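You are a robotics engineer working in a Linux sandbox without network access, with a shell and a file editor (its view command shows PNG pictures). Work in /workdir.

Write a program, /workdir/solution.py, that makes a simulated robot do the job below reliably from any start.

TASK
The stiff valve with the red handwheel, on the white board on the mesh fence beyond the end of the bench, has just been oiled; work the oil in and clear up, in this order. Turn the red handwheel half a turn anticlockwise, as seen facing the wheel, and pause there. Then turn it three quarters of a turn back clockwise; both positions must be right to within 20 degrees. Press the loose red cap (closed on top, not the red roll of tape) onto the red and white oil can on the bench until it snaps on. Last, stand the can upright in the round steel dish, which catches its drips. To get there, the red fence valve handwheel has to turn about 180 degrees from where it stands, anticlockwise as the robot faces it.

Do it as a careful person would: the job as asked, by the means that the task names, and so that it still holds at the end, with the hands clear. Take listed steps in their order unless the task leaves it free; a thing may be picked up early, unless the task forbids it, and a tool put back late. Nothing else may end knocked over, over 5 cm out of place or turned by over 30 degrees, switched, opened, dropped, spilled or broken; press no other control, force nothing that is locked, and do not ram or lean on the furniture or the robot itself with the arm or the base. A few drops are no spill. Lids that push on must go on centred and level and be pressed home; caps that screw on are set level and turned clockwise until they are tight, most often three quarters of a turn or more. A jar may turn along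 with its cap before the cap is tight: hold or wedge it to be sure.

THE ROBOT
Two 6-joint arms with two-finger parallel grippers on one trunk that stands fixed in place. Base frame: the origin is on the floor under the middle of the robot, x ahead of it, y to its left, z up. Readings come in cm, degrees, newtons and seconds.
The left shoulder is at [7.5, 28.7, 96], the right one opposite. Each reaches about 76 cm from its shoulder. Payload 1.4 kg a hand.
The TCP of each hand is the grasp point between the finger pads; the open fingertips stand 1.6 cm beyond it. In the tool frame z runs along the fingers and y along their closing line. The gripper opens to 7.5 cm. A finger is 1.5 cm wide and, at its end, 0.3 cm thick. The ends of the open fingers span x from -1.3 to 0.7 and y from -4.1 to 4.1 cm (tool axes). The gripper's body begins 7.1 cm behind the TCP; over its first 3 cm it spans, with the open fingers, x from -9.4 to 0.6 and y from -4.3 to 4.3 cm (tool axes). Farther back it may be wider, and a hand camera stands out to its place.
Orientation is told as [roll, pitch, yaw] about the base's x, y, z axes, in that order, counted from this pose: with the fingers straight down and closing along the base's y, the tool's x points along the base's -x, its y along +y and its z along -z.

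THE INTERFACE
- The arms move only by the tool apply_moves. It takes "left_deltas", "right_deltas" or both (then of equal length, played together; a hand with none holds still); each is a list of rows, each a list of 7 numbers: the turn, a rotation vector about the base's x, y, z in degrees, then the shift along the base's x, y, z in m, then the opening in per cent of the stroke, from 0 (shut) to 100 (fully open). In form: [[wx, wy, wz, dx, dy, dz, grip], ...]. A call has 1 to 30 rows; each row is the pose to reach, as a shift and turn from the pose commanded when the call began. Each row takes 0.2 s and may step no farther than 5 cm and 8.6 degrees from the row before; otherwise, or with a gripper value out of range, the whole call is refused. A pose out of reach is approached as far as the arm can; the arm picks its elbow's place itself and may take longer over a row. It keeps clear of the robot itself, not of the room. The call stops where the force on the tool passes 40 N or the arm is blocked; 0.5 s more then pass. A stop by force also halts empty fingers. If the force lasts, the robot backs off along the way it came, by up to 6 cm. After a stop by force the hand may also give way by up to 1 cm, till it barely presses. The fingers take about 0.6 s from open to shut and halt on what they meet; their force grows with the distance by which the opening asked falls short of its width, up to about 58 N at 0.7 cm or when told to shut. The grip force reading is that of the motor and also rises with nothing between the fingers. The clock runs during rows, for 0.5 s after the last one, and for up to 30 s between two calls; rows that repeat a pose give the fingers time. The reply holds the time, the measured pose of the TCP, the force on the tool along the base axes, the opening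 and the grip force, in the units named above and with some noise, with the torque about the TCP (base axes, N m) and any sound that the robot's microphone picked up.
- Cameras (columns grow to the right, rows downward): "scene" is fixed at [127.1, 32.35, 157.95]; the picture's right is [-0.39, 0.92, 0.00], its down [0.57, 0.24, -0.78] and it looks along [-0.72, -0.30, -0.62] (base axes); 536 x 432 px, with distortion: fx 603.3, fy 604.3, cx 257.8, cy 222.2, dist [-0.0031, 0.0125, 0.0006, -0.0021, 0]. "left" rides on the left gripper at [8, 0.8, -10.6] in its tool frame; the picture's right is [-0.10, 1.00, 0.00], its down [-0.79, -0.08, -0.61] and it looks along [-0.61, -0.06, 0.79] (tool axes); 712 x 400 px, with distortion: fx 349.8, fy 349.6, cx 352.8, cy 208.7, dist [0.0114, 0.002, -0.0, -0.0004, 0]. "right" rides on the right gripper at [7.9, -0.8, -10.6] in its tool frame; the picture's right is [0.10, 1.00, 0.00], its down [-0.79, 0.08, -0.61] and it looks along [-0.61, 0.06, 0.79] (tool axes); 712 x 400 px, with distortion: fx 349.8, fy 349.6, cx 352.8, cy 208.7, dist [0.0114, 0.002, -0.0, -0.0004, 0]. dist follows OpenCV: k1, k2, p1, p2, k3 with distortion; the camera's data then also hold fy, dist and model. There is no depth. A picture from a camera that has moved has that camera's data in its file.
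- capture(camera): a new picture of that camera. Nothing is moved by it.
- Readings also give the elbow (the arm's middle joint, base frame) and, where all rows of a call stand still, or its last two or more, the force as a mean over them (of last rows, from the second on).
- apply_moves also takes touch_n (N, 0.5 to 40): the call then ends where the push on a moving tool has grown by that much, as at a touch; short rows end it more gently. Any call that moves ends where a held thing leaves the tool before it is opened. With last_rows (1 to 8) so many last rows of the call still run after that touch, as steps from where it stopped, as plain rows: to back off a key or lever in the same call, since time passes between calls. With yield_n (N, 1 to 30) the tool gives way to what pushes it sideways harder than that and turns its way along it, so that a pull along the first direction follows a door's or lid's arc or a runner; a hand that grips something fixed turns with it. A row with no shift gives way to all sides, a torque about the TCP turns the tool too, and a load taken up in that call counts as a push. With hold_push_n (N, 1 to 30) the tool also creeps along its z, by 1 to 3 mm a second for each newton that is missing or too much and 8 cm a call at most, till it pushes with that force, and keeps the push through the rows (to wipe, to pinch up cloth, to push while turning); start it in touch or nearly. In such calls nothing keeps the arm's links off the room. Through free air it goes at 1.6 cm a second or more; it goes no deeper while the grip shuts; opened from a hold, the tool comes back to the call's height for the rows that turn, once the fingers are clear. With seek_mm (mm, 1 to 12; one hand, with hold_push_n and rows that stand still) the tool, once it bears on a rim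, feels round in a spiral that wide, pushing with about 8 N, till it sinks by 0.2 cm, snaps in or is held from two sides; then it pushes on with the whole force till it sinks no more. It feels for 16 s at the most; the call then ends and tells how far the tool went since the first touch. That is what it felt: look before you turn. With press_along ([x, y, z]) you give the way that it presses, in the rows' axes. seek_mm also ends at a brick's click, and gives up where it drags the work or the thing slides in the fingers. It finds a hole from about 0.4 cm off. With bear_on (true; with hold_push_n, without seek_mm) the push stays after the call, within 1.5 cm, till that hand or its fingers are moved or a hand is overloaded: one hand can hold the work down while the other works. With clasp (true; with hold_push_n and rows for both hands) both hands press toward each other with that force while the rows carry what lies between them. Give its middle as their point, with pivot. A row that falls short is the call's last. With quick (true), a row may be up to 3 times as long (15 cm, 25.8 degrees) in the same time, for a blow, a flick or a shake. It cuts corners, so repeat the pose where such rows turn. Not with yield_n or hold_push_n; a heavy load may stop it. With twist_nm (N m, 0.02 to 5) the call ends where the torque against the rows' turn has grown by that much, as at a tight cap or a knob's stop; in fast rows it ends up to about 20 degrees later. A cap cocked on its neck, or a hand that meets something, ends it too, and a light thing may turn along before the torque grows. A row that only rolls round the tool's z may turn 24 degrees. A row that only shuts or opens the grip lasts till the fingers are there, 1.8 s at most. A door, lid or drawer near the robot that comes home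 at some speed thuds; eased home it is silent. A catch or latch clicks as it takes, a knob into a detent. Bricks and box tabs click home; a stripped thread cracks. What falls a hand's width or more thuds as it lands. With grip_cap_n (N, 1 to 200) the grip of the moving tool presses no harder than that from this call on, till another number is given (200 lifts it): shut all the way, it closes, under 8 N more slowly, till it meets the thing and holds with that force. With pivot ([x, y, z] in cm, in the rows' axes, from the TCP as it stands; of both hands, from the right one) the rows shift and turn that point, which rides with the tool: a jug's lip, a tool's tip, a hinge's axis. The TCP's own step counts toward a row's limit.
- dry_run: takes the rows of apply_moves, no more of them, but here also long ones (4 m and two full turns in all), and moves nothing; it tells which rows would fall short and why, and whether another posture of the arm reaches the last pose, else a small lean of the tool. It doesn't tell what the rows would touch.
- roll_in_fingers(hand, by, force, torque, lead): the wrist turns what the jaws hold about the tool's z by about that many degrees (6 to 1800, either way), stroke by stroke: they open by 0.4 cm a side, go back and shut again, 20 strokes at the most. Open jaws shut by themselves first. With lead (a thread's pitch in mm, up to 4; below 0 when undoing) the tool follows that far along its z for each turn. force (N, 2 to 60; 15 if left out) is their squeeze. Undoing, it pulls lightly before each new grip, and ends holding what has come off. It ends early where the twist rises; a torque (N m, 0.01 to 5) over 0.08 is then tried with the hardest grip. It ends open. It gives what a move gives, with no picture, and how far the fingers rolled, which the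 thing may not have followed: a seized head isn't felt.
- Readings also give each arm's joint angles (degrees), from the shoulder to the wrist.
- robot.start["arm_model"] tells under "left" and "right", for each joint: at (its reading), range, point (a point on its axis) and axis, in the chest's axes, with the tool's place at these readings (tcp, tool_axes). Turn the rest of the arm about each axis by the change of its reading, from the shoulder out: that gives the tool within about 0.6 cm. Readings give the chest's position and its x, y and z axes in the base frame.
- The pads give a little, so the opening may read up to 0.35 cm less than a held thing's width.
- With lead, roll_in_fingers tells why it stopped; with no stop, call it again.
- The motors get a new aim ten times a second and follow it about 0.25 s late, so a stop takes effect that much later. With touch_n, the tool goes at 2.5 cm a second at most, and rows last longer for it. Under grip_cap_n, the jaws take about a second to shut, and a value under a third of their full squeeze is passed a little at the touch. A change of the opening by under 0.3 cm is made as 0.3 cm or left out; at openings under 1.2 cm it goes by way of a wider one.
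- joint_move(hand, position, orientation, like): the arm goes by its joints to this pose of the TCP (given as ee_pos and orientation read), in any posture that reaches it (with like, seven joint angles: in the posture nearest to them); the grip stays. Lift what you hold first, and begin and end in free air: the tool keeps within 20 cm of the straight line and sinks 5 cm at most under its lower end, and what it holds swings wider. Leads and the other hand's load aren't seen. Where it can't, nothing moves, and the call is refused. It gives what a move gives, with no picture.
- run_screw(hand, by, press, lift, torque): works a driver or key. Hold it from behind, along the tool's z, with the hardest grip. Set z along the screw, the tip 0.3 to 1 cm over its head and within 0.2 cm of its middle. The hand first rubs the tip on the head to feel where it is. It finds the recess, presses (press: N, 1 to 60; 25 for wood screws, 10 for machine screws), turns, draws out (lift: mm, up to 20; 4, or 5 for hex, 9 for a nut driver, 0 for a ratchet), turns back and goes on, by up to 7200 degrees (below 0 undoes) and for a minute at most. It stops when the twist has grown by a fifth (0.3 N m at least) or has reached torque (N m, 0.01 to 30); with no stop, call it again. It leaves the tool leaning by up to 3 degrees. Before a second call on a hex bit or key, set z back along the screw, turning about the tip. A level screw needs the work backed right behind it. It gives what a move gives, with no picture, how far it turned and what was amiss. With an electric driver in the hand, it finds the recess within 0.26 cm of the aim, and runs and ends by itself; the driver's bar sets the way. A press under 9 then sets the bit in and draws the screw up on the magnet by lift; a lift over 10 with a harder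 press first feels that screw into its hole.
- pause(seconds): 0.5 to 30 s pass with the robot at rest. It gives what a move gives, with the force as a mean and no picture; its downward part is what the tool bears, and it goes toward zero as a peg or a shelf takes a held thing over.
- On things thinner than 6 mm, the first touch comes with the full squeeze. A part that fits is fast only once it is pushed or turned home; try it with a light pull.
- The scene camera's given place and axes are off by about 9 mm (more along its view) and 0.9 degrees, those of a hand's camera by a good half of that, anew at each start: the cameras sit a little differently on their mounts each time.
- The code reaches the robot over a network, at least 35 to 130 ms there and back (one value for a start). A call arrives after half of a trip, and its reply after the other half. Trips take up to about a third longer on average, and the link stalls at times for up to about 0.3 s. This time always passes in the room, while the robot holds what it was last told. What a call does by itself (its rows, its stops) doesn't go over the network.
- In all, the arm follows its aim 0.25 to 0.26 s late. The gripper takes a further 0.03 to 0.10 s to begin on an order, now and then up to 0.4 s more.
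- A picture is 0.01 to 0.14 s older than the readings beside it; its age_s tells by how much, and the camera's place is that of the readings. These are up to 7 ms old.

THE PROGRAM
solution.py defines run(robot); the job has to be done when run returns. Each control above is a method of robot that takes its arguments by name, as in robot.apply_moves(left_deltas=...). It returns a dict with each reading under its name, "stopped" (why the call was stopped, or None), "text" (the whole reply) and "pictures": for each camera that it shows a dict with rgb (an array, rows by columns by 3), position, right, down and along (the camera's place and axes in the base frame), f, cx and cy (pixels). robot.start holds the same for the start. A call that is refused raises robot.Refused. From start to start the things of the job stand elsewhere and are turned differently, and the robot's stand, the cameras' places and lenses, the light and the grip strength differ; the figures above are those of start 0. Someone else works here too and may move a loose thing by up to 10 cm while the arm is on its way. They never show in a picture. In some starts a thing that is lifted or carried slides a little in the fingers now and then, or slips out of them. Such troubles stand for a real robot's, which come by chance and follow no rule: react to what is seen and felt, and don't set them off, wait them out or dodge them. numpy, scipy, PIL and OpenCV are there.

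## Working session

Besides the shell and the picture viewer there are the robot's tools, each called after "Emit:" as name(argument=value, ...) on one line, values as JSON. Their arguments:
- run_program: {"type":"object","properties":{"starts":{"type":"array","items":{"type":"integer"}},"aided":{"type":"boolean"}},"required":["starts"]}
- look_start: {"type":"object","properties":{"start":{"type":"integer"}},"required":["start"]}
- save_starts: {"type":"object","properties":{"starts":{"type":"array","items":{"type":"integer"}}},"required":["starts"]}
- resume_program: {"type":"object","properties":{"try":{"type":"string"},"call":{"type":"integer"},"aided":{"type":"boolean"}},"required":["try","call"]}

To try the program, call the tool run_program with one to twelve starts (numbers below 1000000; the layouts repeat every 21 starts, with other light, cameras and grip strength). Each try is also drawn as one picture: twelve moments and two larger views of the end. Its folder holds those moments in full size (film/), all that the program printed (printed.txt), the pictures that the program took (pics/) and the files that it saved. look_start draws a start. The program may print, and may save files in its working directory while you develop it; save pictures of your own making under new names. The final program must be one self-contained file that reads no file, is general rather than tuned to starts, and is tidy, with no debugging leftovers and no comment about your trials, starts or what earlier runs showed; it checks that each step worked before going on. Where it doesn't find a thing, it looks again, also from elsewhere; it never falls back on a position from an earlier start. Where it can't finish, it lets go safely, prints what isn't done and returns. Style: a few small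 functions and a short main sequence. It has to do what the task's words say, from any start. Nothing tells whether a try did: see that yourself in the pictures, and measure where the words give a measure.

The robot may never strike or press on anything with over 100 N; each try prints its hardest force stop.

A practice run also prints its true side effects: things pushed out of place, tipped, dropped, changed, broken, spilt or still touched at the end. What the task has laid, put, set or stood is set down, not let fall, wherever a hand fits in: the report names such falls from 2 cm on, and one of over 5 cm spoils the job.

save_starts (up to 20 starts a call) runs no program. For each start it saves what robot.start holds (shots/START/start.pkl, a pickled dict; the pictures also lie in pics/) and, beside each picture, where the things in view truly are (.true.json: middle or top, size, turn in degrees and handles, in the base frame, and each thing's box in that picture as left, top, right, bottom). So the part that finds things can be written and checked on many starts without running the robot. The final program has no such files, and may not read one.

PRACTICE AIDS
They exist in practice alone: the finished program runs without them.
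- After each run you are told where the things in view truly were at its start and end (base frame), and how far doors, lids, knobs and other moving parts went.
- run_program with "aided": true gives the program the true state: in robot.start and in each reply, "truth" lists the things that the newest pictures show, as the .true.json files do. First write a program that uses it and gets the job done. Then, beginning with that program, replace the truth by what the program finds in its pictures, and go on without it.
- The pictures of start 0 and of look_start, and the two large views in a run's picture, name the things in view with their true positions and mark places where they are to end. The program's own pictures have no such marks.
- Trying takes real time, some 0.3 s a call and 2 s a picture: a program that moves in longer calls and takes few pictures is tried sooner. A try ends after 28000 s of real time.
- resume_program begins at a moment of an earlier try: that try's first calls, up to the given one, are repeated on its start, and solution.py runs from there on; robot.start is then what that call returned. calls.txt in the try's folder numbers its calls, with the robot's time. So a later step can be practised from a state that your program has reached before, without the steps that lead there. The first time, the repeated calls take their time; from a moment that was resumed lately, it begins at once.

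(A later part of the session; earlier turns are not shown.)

```bash
cd /workdir && sed -n 400,800p solution.py
```

```text
    flat = (view.on_plane(edge, view.place + axis, axis) - view.place) @ (right + 1j * UP)
    slant = flat.mean()

    def misses(x):
        z = flat * x[2] - x[0] - 1j * x[1]
        angle, thickness = 6 * (np.angle(z) - x[3]), .25 * np.abs((z.conj() * slant).real / z)
        return np.abs(z) - thickness - 2.31 * (1 + .081 * np.cos(angle) + .024 * np.cos(2 * angle))

    distance = 2.31 / np.abs(flat - slant).mean()
    start = [slant.real * distance, slant.imag * distance, distance]
    pixel = distance * (1 + abs(slant) ** 2) / view.K[0, 0]
    fit = min((least_squares(misses, start + [angle], loss="cauchy", f_scale=2 * pixel, max_nfev=30)
               for angle in np.radians([0, 20, 40])), key=lambda fit: fit.cost)
    x, y, distance, angle = fit.x
    middle = view.place + x * right + y * UP + distance * axis
    close = np.abs(fit.fun) < min(.05 + 1.2 * pixel, .25)
    sectors = set(np.angle(flat * distance - x - 1j * y, deg=True)[close] // 15)
    red_hub = sample(view.red, view.pixels(middle + CAP_SHAPE[None, :48] * .15)).mean()
    return Wheel(middle, axis, np.degrees(angle), len(sectors) / 24 * close.mean() * (red_hub < .7))


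def find_wheel(view, axes, base):
    """The red handwheel within an arm's length of base, or None."""
    fits = [fit_wheel(view, blob, axis) for blob in view.red_blobs() for axis in axes]
    fits = [w for w in fits if w and w.match > .45 and np.linalg.norm(w.middle - base) < 80]
    return max(fits, key=lambda w: w.match, default=None)


def fit_cap(view, blob, middle, axes, free, rim=True):
    """Fits the cap to a red blob; free tells which of x, y, z and its two tilts may change.

    Without rim its lower half is left out, which the bench may hide or the can mirror."""
    edge = view.outline(blob, unit(view.pixels(middle - UP) - view.pixels(middle)) * (not rim))[::2]
    if len(edge) < 12:
        return None

    def pose(x):
        change = np.zeros(6)
        change[free] = x
        return middle + change[:3], axes @ rotation(change[3:])

    def corners(x):
        at, turned = pose(x)
        return at + CAP_SHAPE @ turned.T

    def misses(x):
        pixels = view.pixels(corners(x))
        hull = pixels[cv2.convexHull(pixels.astype(np.float32), returnPoints=False)[:, 0]]
        out = (np.roll(hull, -1, 0) - hull)[:, ::-1] * [1, -1]
        out /= np.linalg.norm(out, axis=1, keepdims=True) + 1e-9
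        return np.r_[(edge @ out.T - (hull * out).sum(1)).max(1), .25 * x]

    x = np.zeros(len(free))
    for scale in (10, 3, 1):
        x = least_squares(misses, x, loss="cauchy", f_scale=scale, max_nfev=20).x
    drawn, lowest = view.covered(corners(x)), corners(x)[:48]
    counted = ~view.hidden & (rim | ~view.covered(np.vstack([lowest - 1.5 * UP, lowest + 2.3 * UP])))
    overlap = (drawn & blob)[counted].sum() / max((drawn | blob)[counted].sum(), 1)
    return Cap(*pose(x), overlap * (np.abs(misses(x)) < 2).mean())


def cap_near(view, middle, axes=np.eye(3), tilts=False):
    """The cap in a close view, about where it is expected, or None."""
    off = cv2.distanceTransform((~view.covered(middle + CAP_SHAPE @ axes.T)).astype(np.uint8), cv2.DIST_L2, 3)
    blob = max(view.red_blobs(), key=lambda blob: np.exp(-off[blob] / 40).sum(), default=None)
    if blob is None:
        return None
    if off[blob].mean() > 10:
        middle = view.on_plane(np.argwhere(blob).mean(0)[::-1], middle, ahead(bearing(middle - view.place)))
    blob = ~grown(~grown(blob, 12), 12)  # fills in highlights
    cap = fit_cap(view, blob, middle, axes, [0, 1, 2, 3, 4] if tilts else [0, 1, 2], rim=tilts)
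    return cap if cap and cap.match > .5 else None


def caps_at(view, height):
    """All red blobs that look like an upright cap with its middle at this height."""
    for blob in view.red_blobs():
        middle = view.on_plane(np.argwhere(blob).mean(0)[::-1], height * UP)
        if (middle - view.place) @ view.axes[:, 2] > 8 and np.linalg.norm(middle[:2]) < 95:
            cap = fit_cap(view, blob, middle, np.eye(3), [0, 1])
            if cap and cap.match > .5:
                yield cap


def ring(radius, height, first, last, count):
    """Line pieces of a turned thing: radius, height, angle from the eye's side, and their rates."""
    return lambda eye: [(radius, height, a, 0, 0, 1) for a in np.radians(np.linspace(first, last, count))]


def spokes(radius, height):
    return lambda eye: [(radius, height, a, 1, 0, 0) for a in np.radians(np.arange(0, 360, 30))]


def flanks(profile, step):
    """The pieces of a turned profile's two outlines, for an eye at (distance, height)."""
    def pieces(eye):
        for (r0, h0), (r1, h1) in zip(profile, profile[1:]):
            count = int(np.hypot(r1 - r0, h1 - h0) / step) + 1
            for t in (np.arange(count) + .5) / count:
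                r, h = r0 + (r1 - r0) * t, h0 + (h1 - h0) * t
                cosine = (r + (r0 - r1) / (h1 - h0) * (h - eye[1])) / (eye[0] + 1e-6)
                angle, shows = np.arccos(np.clip(cosine, -1, 1)), np.abs(cosine) < 1
                yield from ((r, h, side * angle, (r1 - r0) * shows, (h1 - h0) * shows, 0) for side in (-1, 1))
    return pieces


CAN_TOP = [flanks([(3.22, 9), (3.22, 12.5)], .45), flanks([(3.22, 12.5), (3.12, 13), (2.56, 13.95), (1.95, 14.57)], .3),
           ring(3.22, 12.5, -70, 70, 17), ring(3.12, 13, -60, 60, 9),
           ring(1.53, 14.8, -70, 70, 7), ring(1.31, 14.92, -80, 80, 5)]
CAN_LINES = CAN_TOP + [flanks([(3.25, .5), (3.25, 9)], .7), ring(3.25, .05, -70, 70, 13), ring(3.25, 1.3, -70, 70, 7)]
DISH_LINES = [ring(DISH_RADIUS, 4.15, -175, 175, 36), ring(6.65, .35, 115, 245, 12), spokes(1.5, .3), spokes(2.8, .3)]


def line_pixels(view, lines, feet):
    """Where the lines of a turned thing on each of these feet show, and their directions there."""
    to_eye = view.place - feet
    eye = np.linalg.norm(to_eye[:, :2], axis=1), to_eye[:, 2]
    pieces = [np.broadcast_arrays(*piece, eye[0])[:6] for line in lines for piece in line(eye)]
    r, h, a, dr, dh, da = np.transpose(pieces, (1, 2, 0))
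    a = a + np.arctan2(to_eye[:, 1:2], to_eye[:, :1])
    c, s = np.cos(a), np.sin(a)
    points = feet[:, None] + np.stack([r * c, r * s, h], -1)
    pixels = view.pixels(points)
    return pixels, view.pixels(points + .01 * np.stack([dr * c - da * s, dr * s + da * c, dh], -1)) - pixels


def line_match(view, edges, lines, feet):
    pixels, along = line_pixels(view, lines, feet)
    along = (along @ [1, 1j]) ** 2
    return -(sample(edges, pixels) @ [1, -1j] * along / (np.abs(along) + 1e-12)).real.mean(1)


def can_match(view, feet):
    """How well the can's lines, and the red band at its foot, fit on each of these feet."""
    band, label, bench = (sample(view.red & ~view.hidden, line_pixels(view, [ring(r, h, -55, 55, 9)], feet)[0]).mean(1)
                          for r, h in ((3.3, .6), (3.3, 3.2), (4.3, 0)))
    return line_match(view, view.edges(1.3), CAN_LINES, feet) * band * (1 - label ** 2) * (1 - bench) - .02


def dish_match(view, feet):
    return line_match(view, view.edges(1.7), DISH_LINES, feet) - .1


def fused(sightings):
    """One place from (view, place, weight) sightings, each surer from near by, and across its line of sight."""
    A, b = np.zeros((3, 3)), np.zeros(3)
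    for view, place, weight in sightings:
        sight = ahead(bearing(place - view.place))
        trust = weight * (np.eye(3) - .8 * np.outer(sight, sight)) / np.linalg.norm(place - view.place) ** 2
        A, b = A + trust, b + trust @ place
    return np.linalg.solve(A, b)


def locate(views, match, least):
    """The one spot on the bench that the views together support, or None."""
    feet = grid([56, 20, BENCH], [28, 42, 0], .5)[:, :, 0]
    maps = [np.maximum(match(view, feet.reshape(-1, 3)), 0).reshape(feet.shape[:2]) for view in views]
    support = sum(cv2.dilate(m, np.ones((7, 7))) for m in maps)
    best = (support + .3 * cv2.blur(sum(maps), (5, 5))).argmax()
    off = apart(feet, feet.reshape(-1, 3)[best])
    if support.max() < max(least, 1.5 * support[off > 10].max()):
        return None
    near = off < 3
    return fused((view, feet[near][m[near].argmax()], m[near].max()) for view, m in zip(views, maps))


def locate_cap(views, heights):
    """The middle of the upright cap, at one of these heights, or None."""
    seen = [(view, cap.middle, cap.match ** 2) for view in views for height in heights for cap in caps_at(view, height)]
    groups = [[other for other in seen if np.linalg.norm(other[1] - one[1]) < 4] for one in seen]
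    best = max(groups, key=lambda group: sum(weight for _, _, weight in group), default=[])
    return fused(best) if sum(weight for _, _, weight in best) > .5 else None


def bench_edge(views, spot, outward):
    """A point of the first long straight edge that lies this way from a spot on the bench, or None."""
    steps, along = np.arange(4, 30, .25), np.cross(outward, UP)
    points = spot + steps[:, None, None] * outward + np.arange(-8, 8.5, .5)[:, None] * along
    support = 0
    for view in views:
        pixels = view.pixels(points)
        way = ((view.pixels(points + .01 * along) - pixels) @ [1, 1j]) ** 2
        match = -(sample(view.edges(1.3), pixels) @ [1, -1j] * way / (np.abs(way) + 1e-12)).real.mean(1)
        support = support + cv2.dilate(np.maximum(match - .2, 0), np.ones((7, 1)))[:, 0]
    return spot + (steps[support > .5].min() + 1) * outward if support.max() > .5 else None


def post_pixels(view, foot, radius, height):
    """The pixels that an upright cylinder covers."""
    return view.covered(foot + [radius * ahead(a) + h * UP for a in range(0, 360, 30) for h in (0, height)])


def alike(before, now, post):
    """Whether two pictures from one place show the same where this post (foot, radius, height) stands."""
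    mask = post_pixels(before, *post) & ~before.hidden
    return mask.sum() > 200 and np.corrcoef(before.grey[mask], now.grey[mask])[0, 1] > .6


def bare(views, points, posts):
    """Which of these n x m points of the bench's top show as plain surface past the posts."""
    plain = False
    for view in views:
        image = cv2.GaussianBlur(np.log(view.grey + 10), (0, 0), 1.2)
        busy = np.hypot(cv2.Sobel(image, -1, 1, 0), cv2.Sobel(image, -1, 0, 1)) > .2
        for post in posts:
            busy |= post_pixels(view, *post)
        plain = plain | (sample(~grown(busy | view.hidden, 2), view.pixels(points)) > .9)
    return plain


def rim_over_tcp(view, tcp):
    """How high over the TCP the cap's rim shows on the can between the fingers."""
    heights, heading = np.arange(-5, 4, .1), bearing(view.tool[:, 2])
    front = np.array([.3 * ahead(heading) - CAN_RADIUS * ahead(heading + a) for a in range(-20, 21, 5)])
    red = sample(view.red, view.pixels(tcp + heights[:, None, None] * UP + front)).mean(1) > .6
    return heights[np.convolve(red, np.ones(7), "valid").argmax()]


def can_near(view, guess, within):
    """The can's foot, from its top in a close view, or None; of like fits the one nearer the guess wins."""
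    foot, red = guess, grown(view.red, 3)
    for blur, across, along, step in ((3, 1, 1, 3), (1.2, .17, 1.3, 1), (1, .035, .14, .4)):
        sight = foot + 13 * UP - view.place
        pixel, side = np.linalg.norm(sight) / view.K[0, 0], unit(np.cross(sight, UP))
        halves = np.maximum(within / pixel * np.array([across, across, along / 4]), 3 * step)
        ways = [side, np.cross(side, unit(sight)), 4 * unit(sight)]
        feet = foot + grid(np.zeros(3), halves, step).reshape(-1, 3) * pixel @ ways
        match = line_match(view, view.edges(blur, red), CAN_TOP, feet)
        best = (match - .02 * np.minimum(((feet - guess) ** 2).sum(1), 6)).argmax()
        foot = feet[best]
    return foot if match[best] > .27 else None


# ---------------------------------------------------------------- the workplace

LOOKOUTS = {  # TCP, heading and dip of poses from which a hand's camera sees the fence or the bench
    "fence": [([30, -26, 96], -35, 80), ([28, -30, 92], -50, 65), ([30, -22, 92], -20, 68)],
    "left": [([30, 38, 104], 15, 68), ([30, 16, 104], 15, 64), ([35, 26, 104], 5, 68)],
    "right": [([46, -18, 102], 58, 64), ([35, -10, 105], 50, 60), ([32, -8, 103], 35, 64)],
}


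def lookout(hand, name, turn, setbacks):
    """Goes to a lookout, or after a setback to a new place beside it."""
    p, heading, dip = LOOKOUTS[name][turn]
    hand.swing(p + min(setbacks, 3) * ahead(140 * setbacks), leaning(heading, dip))


class Cell:
    """The two hands, and where the cap's middle and the feet of can and dish were last seen."""

    def __init__(self, robot):
        self.link = Link(robot)
        scene = View(robot.start["pictures"]["scene"])
        axes = room_axes(scene, range(0, 90, 10), hold=100)
        self.room = bearing(axes[:, 0])
        self.scene_axes = rotation(self.room * UP) @ axes.T @ scene.axes
        self.directions = [ahead(self.room + turn) for turn in (0, 90, 180, 270)]
        self.left, self.right = self.hands = [Hand(self.link, side, self.room) for side in ("left", "right")]
        self.cap = self.can = self.dish = None
        self.tolerance = 2.5  # a thing seen farther than this from its place has been moved
        self.edges = []  # of the bench: a point and the way out
        self.seat = None  # of the can in the fingers, as it was taken
        self.tried = []  # spots that the can was taken to
        self.marks = [180, 180 - 270]  # the wheel's angles still to be reached, anticlockwise from where it stood
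        self.turned, self.lobes, self.stroke = 0., None, 0.
        self.in_dish, self.setbacks = False, 0

    def views(self):
        """New pictures from the scene camera, the left hand and the right hand."""
        scene = self.link.view("scene")
        scene.axes = self.scene_axes
        views = [hand.look() for hand in self.hands]
        for view, hand in zip(views, self.hands):
            view.place = view.place - hand.bias[2] * UP
        return [scene] + views

    def find(self, name, views):
        if name == "cap":
            return locate_cap(views, [BENCH + CAP_HEIGHT / 2, BENCH + CAP_ON_CAN])
        return locate(views, can_match, .12) if name == "can" else locate(views, dish_match, .2)

    def survey(self, *needed):
        """Looks for the things from two pairs of lookouts, and from a third if a needed one isn't seen."""
        views = []
        for turns in ((0, 1), (2,)):
            for turn in turns:
                for hand in self.hands:
                    lookout(hand, hand.side, turn, self.setbacks)
                views += self.views()
            found = {name: self.find(name, views) for name in ("cap", "can", "dish")}
            vars(self).update({name: place for name, place in found.items() if place is not None})
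            missing = [name for name in found if (found[name] if name in needed else getattr(self, name)) is None]
            if not missing:
                return views
        raise Failed(f"the {missing[0]} is not to be seen")

    def moved(self, views, *names):
        """Notes and tells if one of these things is seen somewhere else."""
        for name in names:
            was, place = getattr(self, name), self.find(name, views)
            if place is not None and apart(place, was) > self.tolerance:
                setattr(self, name, place + 1.2 * unit(was - place))  # a glance is less sure than a survey
                self.tolerance += .5  # so that views which merely disagree can't stall the job
                return True
        return False

    def measure_bench(self, views):
        """Notes the bench's edges on the robot's side of the cap, beyond which a hand may hang lower."""
        spot = np.r_[self.cap[:2], BENCH]
        edges = [(bench_edge(views, spot, way), way) for way in self.directions if way @ spot < -20]
        self.edges = [edge for edge in edges if edge[0] is not None] or self.edges


# ---------------------------------------------------------------- the valve

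def wheel_pose(wheel, roll, back=0.):
    """The tool at the wheel, rolled clockwise about its axis; it comes from above, as the arm can't hold it level."""
    R = rotation(wheel.axis * (roll - 12)) @ leaning(bearing(wheel.axis), 43)
    return wheel.middle + R @ [.3, 0, .8 - back], R


def roll_about(hand, wheel, first, last):
    hand.through([wheel_pose(wheel, roll) for roll in np.linspace(first, last, 2 + int(abs(last - first) / 5))])


def see_wheel(hand, wheel):
    for _ in range(3):
        seen = find_wheel(hand.look(), [wheel.axis], hand.base)
        if seen and np.linalg.norm(seen.middle - wheel.middle) < 7:
            return seen
        hand.slide(hand.pose()[0] - hand.R[:, 2])
    raise Failed("the handwheel is lost from sight")


def approach_wheel(cell):
    """Finds the red handwheel and puts the open right hand round it."""
    hand = cell.right
    for turn in range(3):
        lookout(hand, "fence", turn, cell.setbacks)
        wheel = find_wheel(hand.look(), cell.directions, hand.base)
        if wheel:
            break
    else:
        raise Failed("the handwheel is not to be seen")
    hand.swing(wheel_pose(wheel, 0, 10)[0] + 10 * UP, leaning(bearing(wheel.axis), 58))
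    for back in (9, 4):
        hand.place(*wheel_pose(wheel, 0, back), within=.5)
        wheel = see_wheel(hand, wheel)
    hand.place(*wheel_pose(wheel, 0), within=.3)
    return wheel


def stroke_wheel(cell, wheel, stroke):
    """Grips the wheel, rolls it anticlockwise and lets go."""
    hand = cell.right
    roll_about(hand, wheel, 0, stroke / 2)
    hand.settle(.3)
    hand.grip(0)
    if not 4.4 < hand.width < 5.6:
        raise Failed("the grip missed the handwheel")
    cell.stroke = stroke
    roll_about(hand, wheel, stroke / 2, -stroke / 2)
    hand.grip(100)
    roll_about(hand, wheel, -stroke / 2, 0)


def turn_wheel(cell, wheel, mark):
    """Turns the wheel to this angle in strokes of half a lobe's pitch, so that its lobes can be counted."""
    for _ in range(24):
        wheel = see_wheel(cell.right, wheel)
        if cell.lobes is not None:
            likely = .7 * cell.stroke
            cell.turned += likely + (wheel.lobes - cell.lobes - likely + 30) % 60 - 30
        cell.lobes, cell.stroke, left = wheel.lobes, 0., mark - cell.turned
        if abs(left) < 5:
            return wheel
        stroke_wheel(cell, wheel, left / np.ceil(abs(left) / 31) + 3 * np.sign(left))
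    raise Failed("the handwheel doesn't follow the hand")


def work_valve(cell):
    """Turns the wheel to each mark in turn, pauses there, and backs off."""
    hand, wheel = cell.right, approach_wheel(cell)
    try:
        while cell.marks:
            wheel = turn_wheel(cell, wheel, cell.marks[0])
            cell.link("pause", seconds=3)
            cell.marks.pop(0)
    finally:
        hand.grip(100)
        hand.slide(*wheel_pose(wheel, 0, 9))
        hand.slide(wheel_pose(wheel, 0, 10)[0] + 12 * UP, leaning(bearing(wheel.axis), 58))


# ---------------------------------------------------------------- grasping

def box(low, high):
    return np.array(list(product(*[np.linspace(a, b, 2 + int((b - a) / 2)) for a, b in zip(low, high)])))
```

```bash
cd /workdir && sed -n 800,1186p solution.py
```

```text
HAND_SHAPE = np.vstack([box((-1.3, -4.3, -1), (.7, 4.3, 1.6)), box((-4, -5.3, -4), (.8, 5.3, -1)),
                        box((-8, -6.3, -7), (.9, 6.3, -4)), box((-9.4, -4.3, -26), (.6, 4.3, -7)),
                        box((0, -2, -15), (6, 2, -12)),
                        [(x, y, z) for x, z in ((9.7, -9.3), (6.3, -11.9), (11.1, -11.2), (7.8, -13.8))
                         for y in (-3, 0, 3)]])
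Grasp = namedtuple("Grasp", "heading dip offset")  # offset: from the thing's middle to the TCP
CAP_GRIPS = [(height, dip) for height in (.4, .9, 1.4) for dip in range(50, 7, -3)]
PRESS_GRIPS = [(.5, dip) for dip in range(60, 29, -3)]
CAPPED_GRIPS = [(-4, dip) for dip in (25, 21, 17)]  # heights count from where the cap's middle is or will be
UNCAPPED_GRIPS = [(-4, dip) for dip in range(47, 28, -3)]


def clearance(cell, points, posts):
    """The gap between these points and the bench or the posts (foot, radius, height)."""
    gaps = points[:, 2] - BENCH
    for spot, outward in cell.edges:
        gaps = np.maximum(gaps, (points - spot) @ outward - .7)
    for foot, radius, height in posts:
        gaps = np.minimum(gaps, np.maximum(apart(points, foot) - radius - 1.3, points[:, 2] - foot[2] - height - .5))
    return gaps.min()


def plan_grasp(cell, hand, middle, grips, posts=(), spare=.8, headings=None):
    """The best of these grips that is clear of the bench and the posts and in reach with some to spare, or None."""
    options, straight = [], bearing(middle - hand.base)
    for heading in headings or straight + np.arange(-30, 41, 10):
        way = ahead(heading)
        for height, dip in grips:
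            R, offset = leaning(heading, dip), height * UP - .3 * way
            points = middle + offset + HAND_SHAPE @ R.T
            gap = clearance(cell, np.vstack([points, points - 4 * way + .5 * UP]), posts)
            if gap > .5:
                merit = min(gap, 2) + dip / 8 - abs(heading - straight) / 25 - height
                options.append((merit, Grasp(heading, dip, offset)))
    for _, grasp in sorted(options, key=lambda option: -option[0]):
        p, way = middle + hand.bias + grasp.offset, ahead(grasp.heading)
        beyond, behind = p + spare * ahead(straight), p - 4 * way
        stations = beyond, beyond + 2 * UP, behind, hand.above(behind)
        if all(hand.joints(station, leaning(grasp.heading, grasp.dip)) is not None for station in stations):
            return grasp
    return None


def see_cap(hand, middle, way, R):
    """The cap's middle, as the hand finds it from close behind."""
    hand.place(middle - 5.8 * way + 3 * UP, R, within=.3)
    cap = cap_near(hand.look(), middle)
    if cap is None or apart(cap.middle, middle) > 3.5 or abs(cap.middle - middle)[2] > 4:
        raise Failed("the cap is not where it was")
    return cap.middle


def see_can(hand, middle, way, R):
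    """Where the cap's middle belongs on the uncapped can, as the hand finds it from behind and above."""
    hand.place(middle - 8 * way + 4 * UP, R, within=.3)
    foot = can_near(hand.look(), middle - CAP_ON_CAN * UP, 2.5)
    if foot is None:
        raise Failed("the can is not where it was")
    return foot + CAP_ON_CAN * UP


def take(cell, hand, middle, grasp, grips, see, watched):
    """Comes down behind a thing, moves in by sight and grips it."""
    if grasp is None:
        raise Failed(f"the {hand.side} hand can't get there")
    way, R = ahead(grasp.heading), leaning(grasp.heading, grasp.dip)
    hand.swing(hand.above(middle + hand.bias - 5 * way), R)
    if cell.moved(cell.views(), *watched):
        raise Failed("things have been moved")
    hand.low_down = True
    hand.bias = see(hand, middle + hand.bias, way, R) - middle
    grips = [grip for grip in grips if grip[1] <= grasp.dip]
    grasp = plan_grasp(cell, hand, middle, grips, spare=.3, headings=[grasp.heading])
    if grasp is None:
        raise Failed(f"the {hand.side} hand can't get there")
    p, R = middle + hand.bias + grasp.offset, leaning(grasp.heading, grasp.dip)
    hand.place(p - 4 * way + .5 * UP, R, within=.2)
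    hand.place(p, R, speed=1)
    hand.grip(0, force=45)
    if not hand.holds():
        raise Failed("the grip missed")
    hand.origin = hand.p, R


def bear_down(hand, force, done=lambda: False):
    """Lowers the hand step by step till what it holds bears on something with this force."""
    p, R = hand.pose()
    for _ in range(70):
        if hand.push >= force or done():
            return
        height = hand.p[2]
        goal = hand.solve(np.r_[p[:2], height], R @ hand.slack.T, hand.goal)[0]
        hand.trim = hand.trim + .3 * (goal - hand.q)
        hand.follow([goal], speed=1)
        hand.push += np.interp(height - hand.p[2], [.1, .5, 1], [max(.7, hand.push / 5), 0, -.5])
        if apart(hand.p, p) > 1.5 or not hand.holds():
            break
    raise Failed("nothing firm is felt underneath")


def set_down(hand, highest=np.inf):
    """Stands the load on what is under it, unless that lies higher than this over where it was taken from."""
    bear_down(hand, 2.5)
    if hand.p[2] - hand.origin[0][2] > highest:
        raise Failed("something is in the way underneath")
    withdraw(hand)


def withdraw(hand):
    """Opens the hand, draws it back and raises it over everything on the bench."""
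    pushing, hand.push = hand.push > 0, 0.
    if pushing:
        hand.trim = np.zeros(6)
        hand.follow([hand.q])
    hand.grip(100)
    p, R = hand.pose()
    p = p - 6 * R[:, 2]
    hand.slide(p, speed=1.5)
    hand.slide(np.maximum(p, hand.above(p)))
    hand.low_down, hand.origin = False, None


# ---------------------------------------------------------------- the can

STRIDE, LOW_CARRY = 4., 3.  # a can that slips down from so low and is dragged so far stays upright


def can_seat(cell):
    """How the can sits in the left hand, as numbers that change by 1 or more when it slides."""
    hand = cell.left
    rim = rim_over_tcp(hand.look(), hand.p) if cell.link.snapped else 0
    return np.array([hand.width / .18, hand.squeeze / 15, rim / .55])


def take_can(cell, grips, see):
    hand, middle = cell.left, cell.can + CAP_ON_CAN * UP
    grasp = plan_grasp(cell, hand, middle, grips, [(cell.dish, DISH_RADIUS, DISH_HEIGHT)])
    take(cell, hand, middle, grasp, grips, see, ["can"])
    misplaced = (hand.bias - np.clip(hand.bias, -1, 1)) * [1, 1, 0]  # more than the hand itself is ever off
    cell.can, hand.bias = cell.can + misplaced, hand.bias - misplaced
    hand.push, cell.seat = -2.5, can_seat(cell)  # the push bears the can's weight


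def carry_can(cell, foot):
    """Moves the left hand's can, upright, till its foot is here. If it slides, it is to go down where it is."""
    hand, (p, R) = cell.left, cell.left.origin
    turn = bearing(foot - hand.base) - bearing(cell.can - hand.base)
    hand.place(p + foot - cell.can, rotation(turn * UP) @ R, within=.5)
    if np.abs(can_seat(cell) - cell.seat).max() > 1:
        hand.origin = hand.pose()
        raise Failed("the can has slid in the fingers")


def shift_can(cell, spot):
    """Moves the uncapped can out of the way, or into reach."""
    take_can(cell, UNCAPPED_GRIPS, see_can)
    for foot in np.linspace(cell.can, spot, 2 + int(apart(spot, cell.can) / STRIDE)):
        carry_can(cell, foot + LOW_CARRY * UP)
    carry_can(cell, spot + .8 * UP)
    cell.tried.append(spot)
    set_down(cell.left, highest=.9)


def dish_stays(cell, before):
    """Whether the dish is still where these views showed it; if not, its new place is noted."""
    now, post = cell.views(), (cell.dish, DISH_RADIUS + 1, DISH_HEIGHT)
    resting = zip(before[-3::2], now[::2])  # the scene camera and the right hand's
    return any(alike(*pair, post) for pair in resting) or not cell.moved(now, "dish")


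def carry_to_dish(cell, views):
    """Carries the gripped can low up to the dish, over its rim in one go, and down to just over its floor."""
    foot = cell.can
    for _ in range(14):
        way_left = apart(foot, cell.dish)
        far = way_left > 13.5
        carry_can(cell, foot + (LOW_CARRY if far else DISH_HEIGHT + 1.5) * UP)
        if dish_stays(cell, views):
            if way_left < 1:
                return carry_can(cell, foot + (DISH_FLOOR + 1) * UP)
            foot = foot + (min(way_left - 13, STRIDE) if far else way_left) * unit(cell.dish - foot)
    raise Failed("the dish doesn't stay in one place")


def free_spots(cell, views):
    """Bare places on the bench, with a bare way there, that the can could be moved to; the nearest first."""
    spots = grid(cell.can, [21, 21, 0], 1.5).reshape(-1, 3)
    discs = spots[:, None] + [r * ahead(a) for r in (1.5, 3, 4, 5) for a in range(0, 360, 15)]
    ways = np.linspace(cell.can, spots, 16, axis=1)[:, 3:]
    points = np.hstack([discs, ways])
    posts = [(cell.can, CAN_RADIUS, CAN_HEIGHT), (cell.dish, DISH_RADIUS, DISH_HEIGHT),
             (cell.cap - CAP_HEIGHT / 2 * UP, CAN_RADIUS, CAP_HEIGHT)]
    known = np.any([apart(points, foot) < radius + 2 for foot, radius, _ in posts]
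                   + [(spot - points) @ outward < 2 for spot, outward in cell.edges], 0)
    free = (~bare(views, points, posts) & ~known).sum(1) < 2
    free &= (apart(spots, cell.dish) > 13) & (apart(spots, cell.cap) > 10) & (apart(spots, cell.left.base) < 66)
    free &= (apart(ways, cell.dish).min(1) > 12) & (apart(ways, cell.cap).min(1) > min(8, apart(cell.can, cell.cap)))
    for spot in [cell.can] + cell.tried:
        free &= apart(spots, spot) > 3
    for spot, outward in cell.edges:
        free &= (spot - spots) @ outward > 5.5
    return sorted(spots[free], key=lambda spot: apart(spot, cell.can))


# ---------------------------------------------------------------- the cap

def seating_dips(hand, can, spare):
    """The dips at which the hand reaches over the can with this much to spare."""
    way = bearing(can - hand.base)
    spots = [can + hand.bias + spare * ahead(way) + height * UP for height in (15.5, 21)]
    return {dip for dip in range(8, 51, 3) if all(hand.joints(spot, leaning(way, dip)) is not None for spot in spots)}


def plan_capping(cell, views):
    """A hand, its grasp of the cap, and the spot that the can must first be moved to, if any.

    Steep grips press best, and a stretched arm is least sure of its place."""
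    anywhere = [None] + free_spots(cell, views)[:180:3]
    choices = [[None], anywhere] if cell.tried else [anywhere]  # once moved, the can stays if it may
    wishes = [(32, 2), (32, .8), (26, .8), (8, .8), (8, -.2), (8, -1.2)]  # flattest dip, reach to spare at the cap
    for spare_at_can, spots, (flattest, spare), hand in product((2.4, .5), choices, wishes, cell.hands):
        grips = [grip for grip in CAP_GRIPS if grip[1] >= flattest]
        for spot in spots if plan_grasp(cell, hand, cell.cap, grips, spare=spare) else []:
            can, radius = (cell.can, CAN_RADIUS) if spot is None else (spot, CAN_RADIUS + 1.8)
            dips = seating_dips(hand, can, spare_at_can)
            posts = [(can, radius, CAN_HEIGHT), (cell.dish, DISH_RADIUS, DISH_HEIGHT)]
            grasp = plan_grasp(cell, hand, cell.cap, [grip for grip in grips if grip[1] in dips], posts, spare)
            if grasp:
                return hand, grasp, spot
    raise Failed("no hand can get at the cap")


def cap_in_hand(hand, view, held, tilts):
    """The gripped cap in the tool's axes, starting from how it was held before."""
    if not hand.holds():
        raise Failed("the cap has slipped out")
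    cap = cap_near(view, hand.p + view.tool @ held.middle, view.tool @ held.axes, tilts)
    if cap is None or cap.match < .7:
        return held
    return Cap(view.tool.T @ (cap.middle - hand.p), view.tool.T @ cap.axes, cap.match)


def cap_pose(hand, held, middle):
    """The tool pose that holds the cap level with its middle here."""
    R = hand.pose()[1]
    R = rotation(np.degrees(np.cross(R @ held.axes[:, 2], UP))) @ R
    R = rotation((bearing(middle - hand.base) - bearing(R[:, 2])) * UP) @ R
    return middle - R @ held.middle, R


def sighting_pose(hand, view, held, can):
    """The tool pose from which the can's top shows in the strip of the picture that the gripped cap leaves free."""
    corners = view.pixels(hand.p + (held.middle + CAP_SHAPE @ held.axes.T) @ view.tool.T)
    sight = unit(view.rays([corners[:, 0].mean(), .55 * corners[:, 1].min()]))
    R = cap_pose(hand, held, can)[1]
    return can + 13.2 * UP - R @ ((view.place + 25 * sight - hand.p) @ view.tool * [1, 0, 1]), R


def lift_cap(cell, hand):
    """Raises the gripped cap over everything; gives its pose in the tool's axes and a view of it."""
    (p, R), tool = hand.pose(), hand.R @ hand.slack
    held = Cap((cell.cap + hand.bias - hand.p) @ tool * [1, 0, 1], tool.T, 0)
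    hand.slide(p + 2 * UP)
    hand.slide(hand.above(p - 4 * ahead(bearing(R[:, 2]))))
    view = hand.look()
    return cap_in_hand(hand, view, held, tilts=True), view


def sight_can(cell, hand, held, view):
    """Carries the cap to just behind the can; gives the cap's pose in the tool's axes and the can's foot."""
    for rise, within in ((0, 2.5), (1.5, 2.5), (-1.5, 3.5), (0, 4.5)):
        p, R = sighting_pose(hand, view, held, cell.can + hand.bias)
        if apart(hand.p, p) > 2:
            hand.slide(hand.above(p), R)
        if cell.moved(cell.views(), "can"):
            hand.slide(hand.above(p))
            continue
        hand.place(p + rise * UP, R, within=.6)
        view = hand.look()
        held, can = cap_in_hand(hand, view, held, tilts=True), can_near(view, cell.can + hand.bias, within)
        if can is not None:
            return held, can
    raise Failed("the can is not where it was")


def seat_cap(hand, held, can):
    """Brings the gripped cap over the can's foot and lowers it on, centred and level."""
    p, R = cap_pose(hand, held, can + 20.5 * UP)
    if hand.p[2] < p[2]:
        hand.slide(np.r_[hand.pose()[0][:2], p[2]], R)
    hand.place(p, R, within=.5)
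    hand.place(*cap_pose(hand, held, can + 17.8 * UP), within=.25, speed=1.2)
    view = hand.look()
    held, seen = cap_in_hand(hand, view, held, tilts=False), can_near(view, can, .5)
    can = can if seen is None else seen
    hand.place(*cap_pose(hand, held, can + 17 * UP))
    bear_down(hand, 4)
    if abs(hand.p[2] - cap_pose(hand, held, can + CAP_ON_CAN * UP)[0][2]) > 1.2:
        raise Failed("the cap doesn't sit on the can")


def press(hand):
    """Pushes harder and harder, till the cap is heard to snap on or the wrist can do no more."""
    hand.origin = None
    with suppress(Failed):
        bear_down(hand, 25, done=lambda: hand.link.snapped)
    withdraw(hand)


# ---------------------------------------------------------------- the job

def cap_can(cell):
    """Makes room for the hand, or else puts the cap on, or else presses it home."""
    views, hand = cell.survey("cap", "can"), cell.left
    if cell.cap[2] > BENCH + 10:
        take(cell, hand, cell.cap, plan_grasp(cell, hand, cell.cap, PRESS_GRIPS), PRESS_GRIPS, see_cap, ["can"])
    else:
        cell.measure_bench(views)
        hand, grasp, spot = plan_capping(cell, views)
        if spot is not None:
            return shift_can(cell, spot)
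        take(cell, hand, cell.cap, grasp, CAP_GRIPS, see_cap, ["cap", "can"])
        try:
            seat_cap(hand, *sight_can(cell, hand, *lift_cap(cell, hand)))
        except Failed:
            if not cell.link.snapped:
                raise
    press(hand)


def stand_in_dish(cell):
    """Sees that the capped can stands in the dish, or else stands it there."""
    views = cell.survey("cap")
    if cell.cap[2] < BENCH + 10:
        cell.link.snapped = False
        raise Failed("the cap has come off")
    cell.can = cell.cap - CAP_ON_CAN * UP
    cell.in_dish = apart(cell.can, cell.dish) < 4.5
    if not cell.in_dish:
        take_can(cell, CAPPED_GRIPS, see_cap)
        carry_to_dish(cell, views)
        set_down(cell.left, highest=DISH_HEIGHT - .8)


def put_back(hand):
    """Stands what the hand carries where it was taken from."""
    p, R = hand.origin
    way, height = ahead(bearing(R[:, 2])), min(hand.p[2] + 5, hand.above(p)[2])
    if apart(hand.p, p) > 2:
        hand.push, hand.trim = min(hand.push, 0), np.zeros(6)
        hand.slide(np.r_[hand.pose()[0][:2], height])
        hand.slide(np.r_[(p - 4 * way)[:2], height], R)
        hand.place(p - way + 4 * UP, within=.4)
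    set_down(hand)


def let_go(hand):
    """Frees the hand in the gentlest way that works and takes it away from the things on the bench."""
    for way_out in (put_back, set_down, withdraw, withdraw, withdraw):
        if hand.low_down and (way_out is withdraw or hand.holds() and hand.origin):
            with suppress(Failed):
                way_out(hand)


def open_steps(cell):
    steps = [("turning the handwheel", work_valve, not cell.marks),
             ("capping the can", cap_can, cell.link.snapped),
             ("standing the can in the dish", stand_in_dish, cell.in_dish)]
    return [(name, step) for name, step, done in steps if not done]


def run(robot):
    cell = Cell(robot)
    for _ in range(16):
        if not open_steps(cell):
            break
        name, step = open_steps(cell)[0]
        try:
            step(cell)
        except (Failed, ValueError, cv2.error) as why:
            print(f"Setback in {name}: {why}.")
            cell.setbacks += 1
            for hand in cell.hands:
                let_go(hand)
    left = [name for name, _ in open_steps(cell)]
    print(f"Not done: {', '.join(left)}." if left else "All done.")
```

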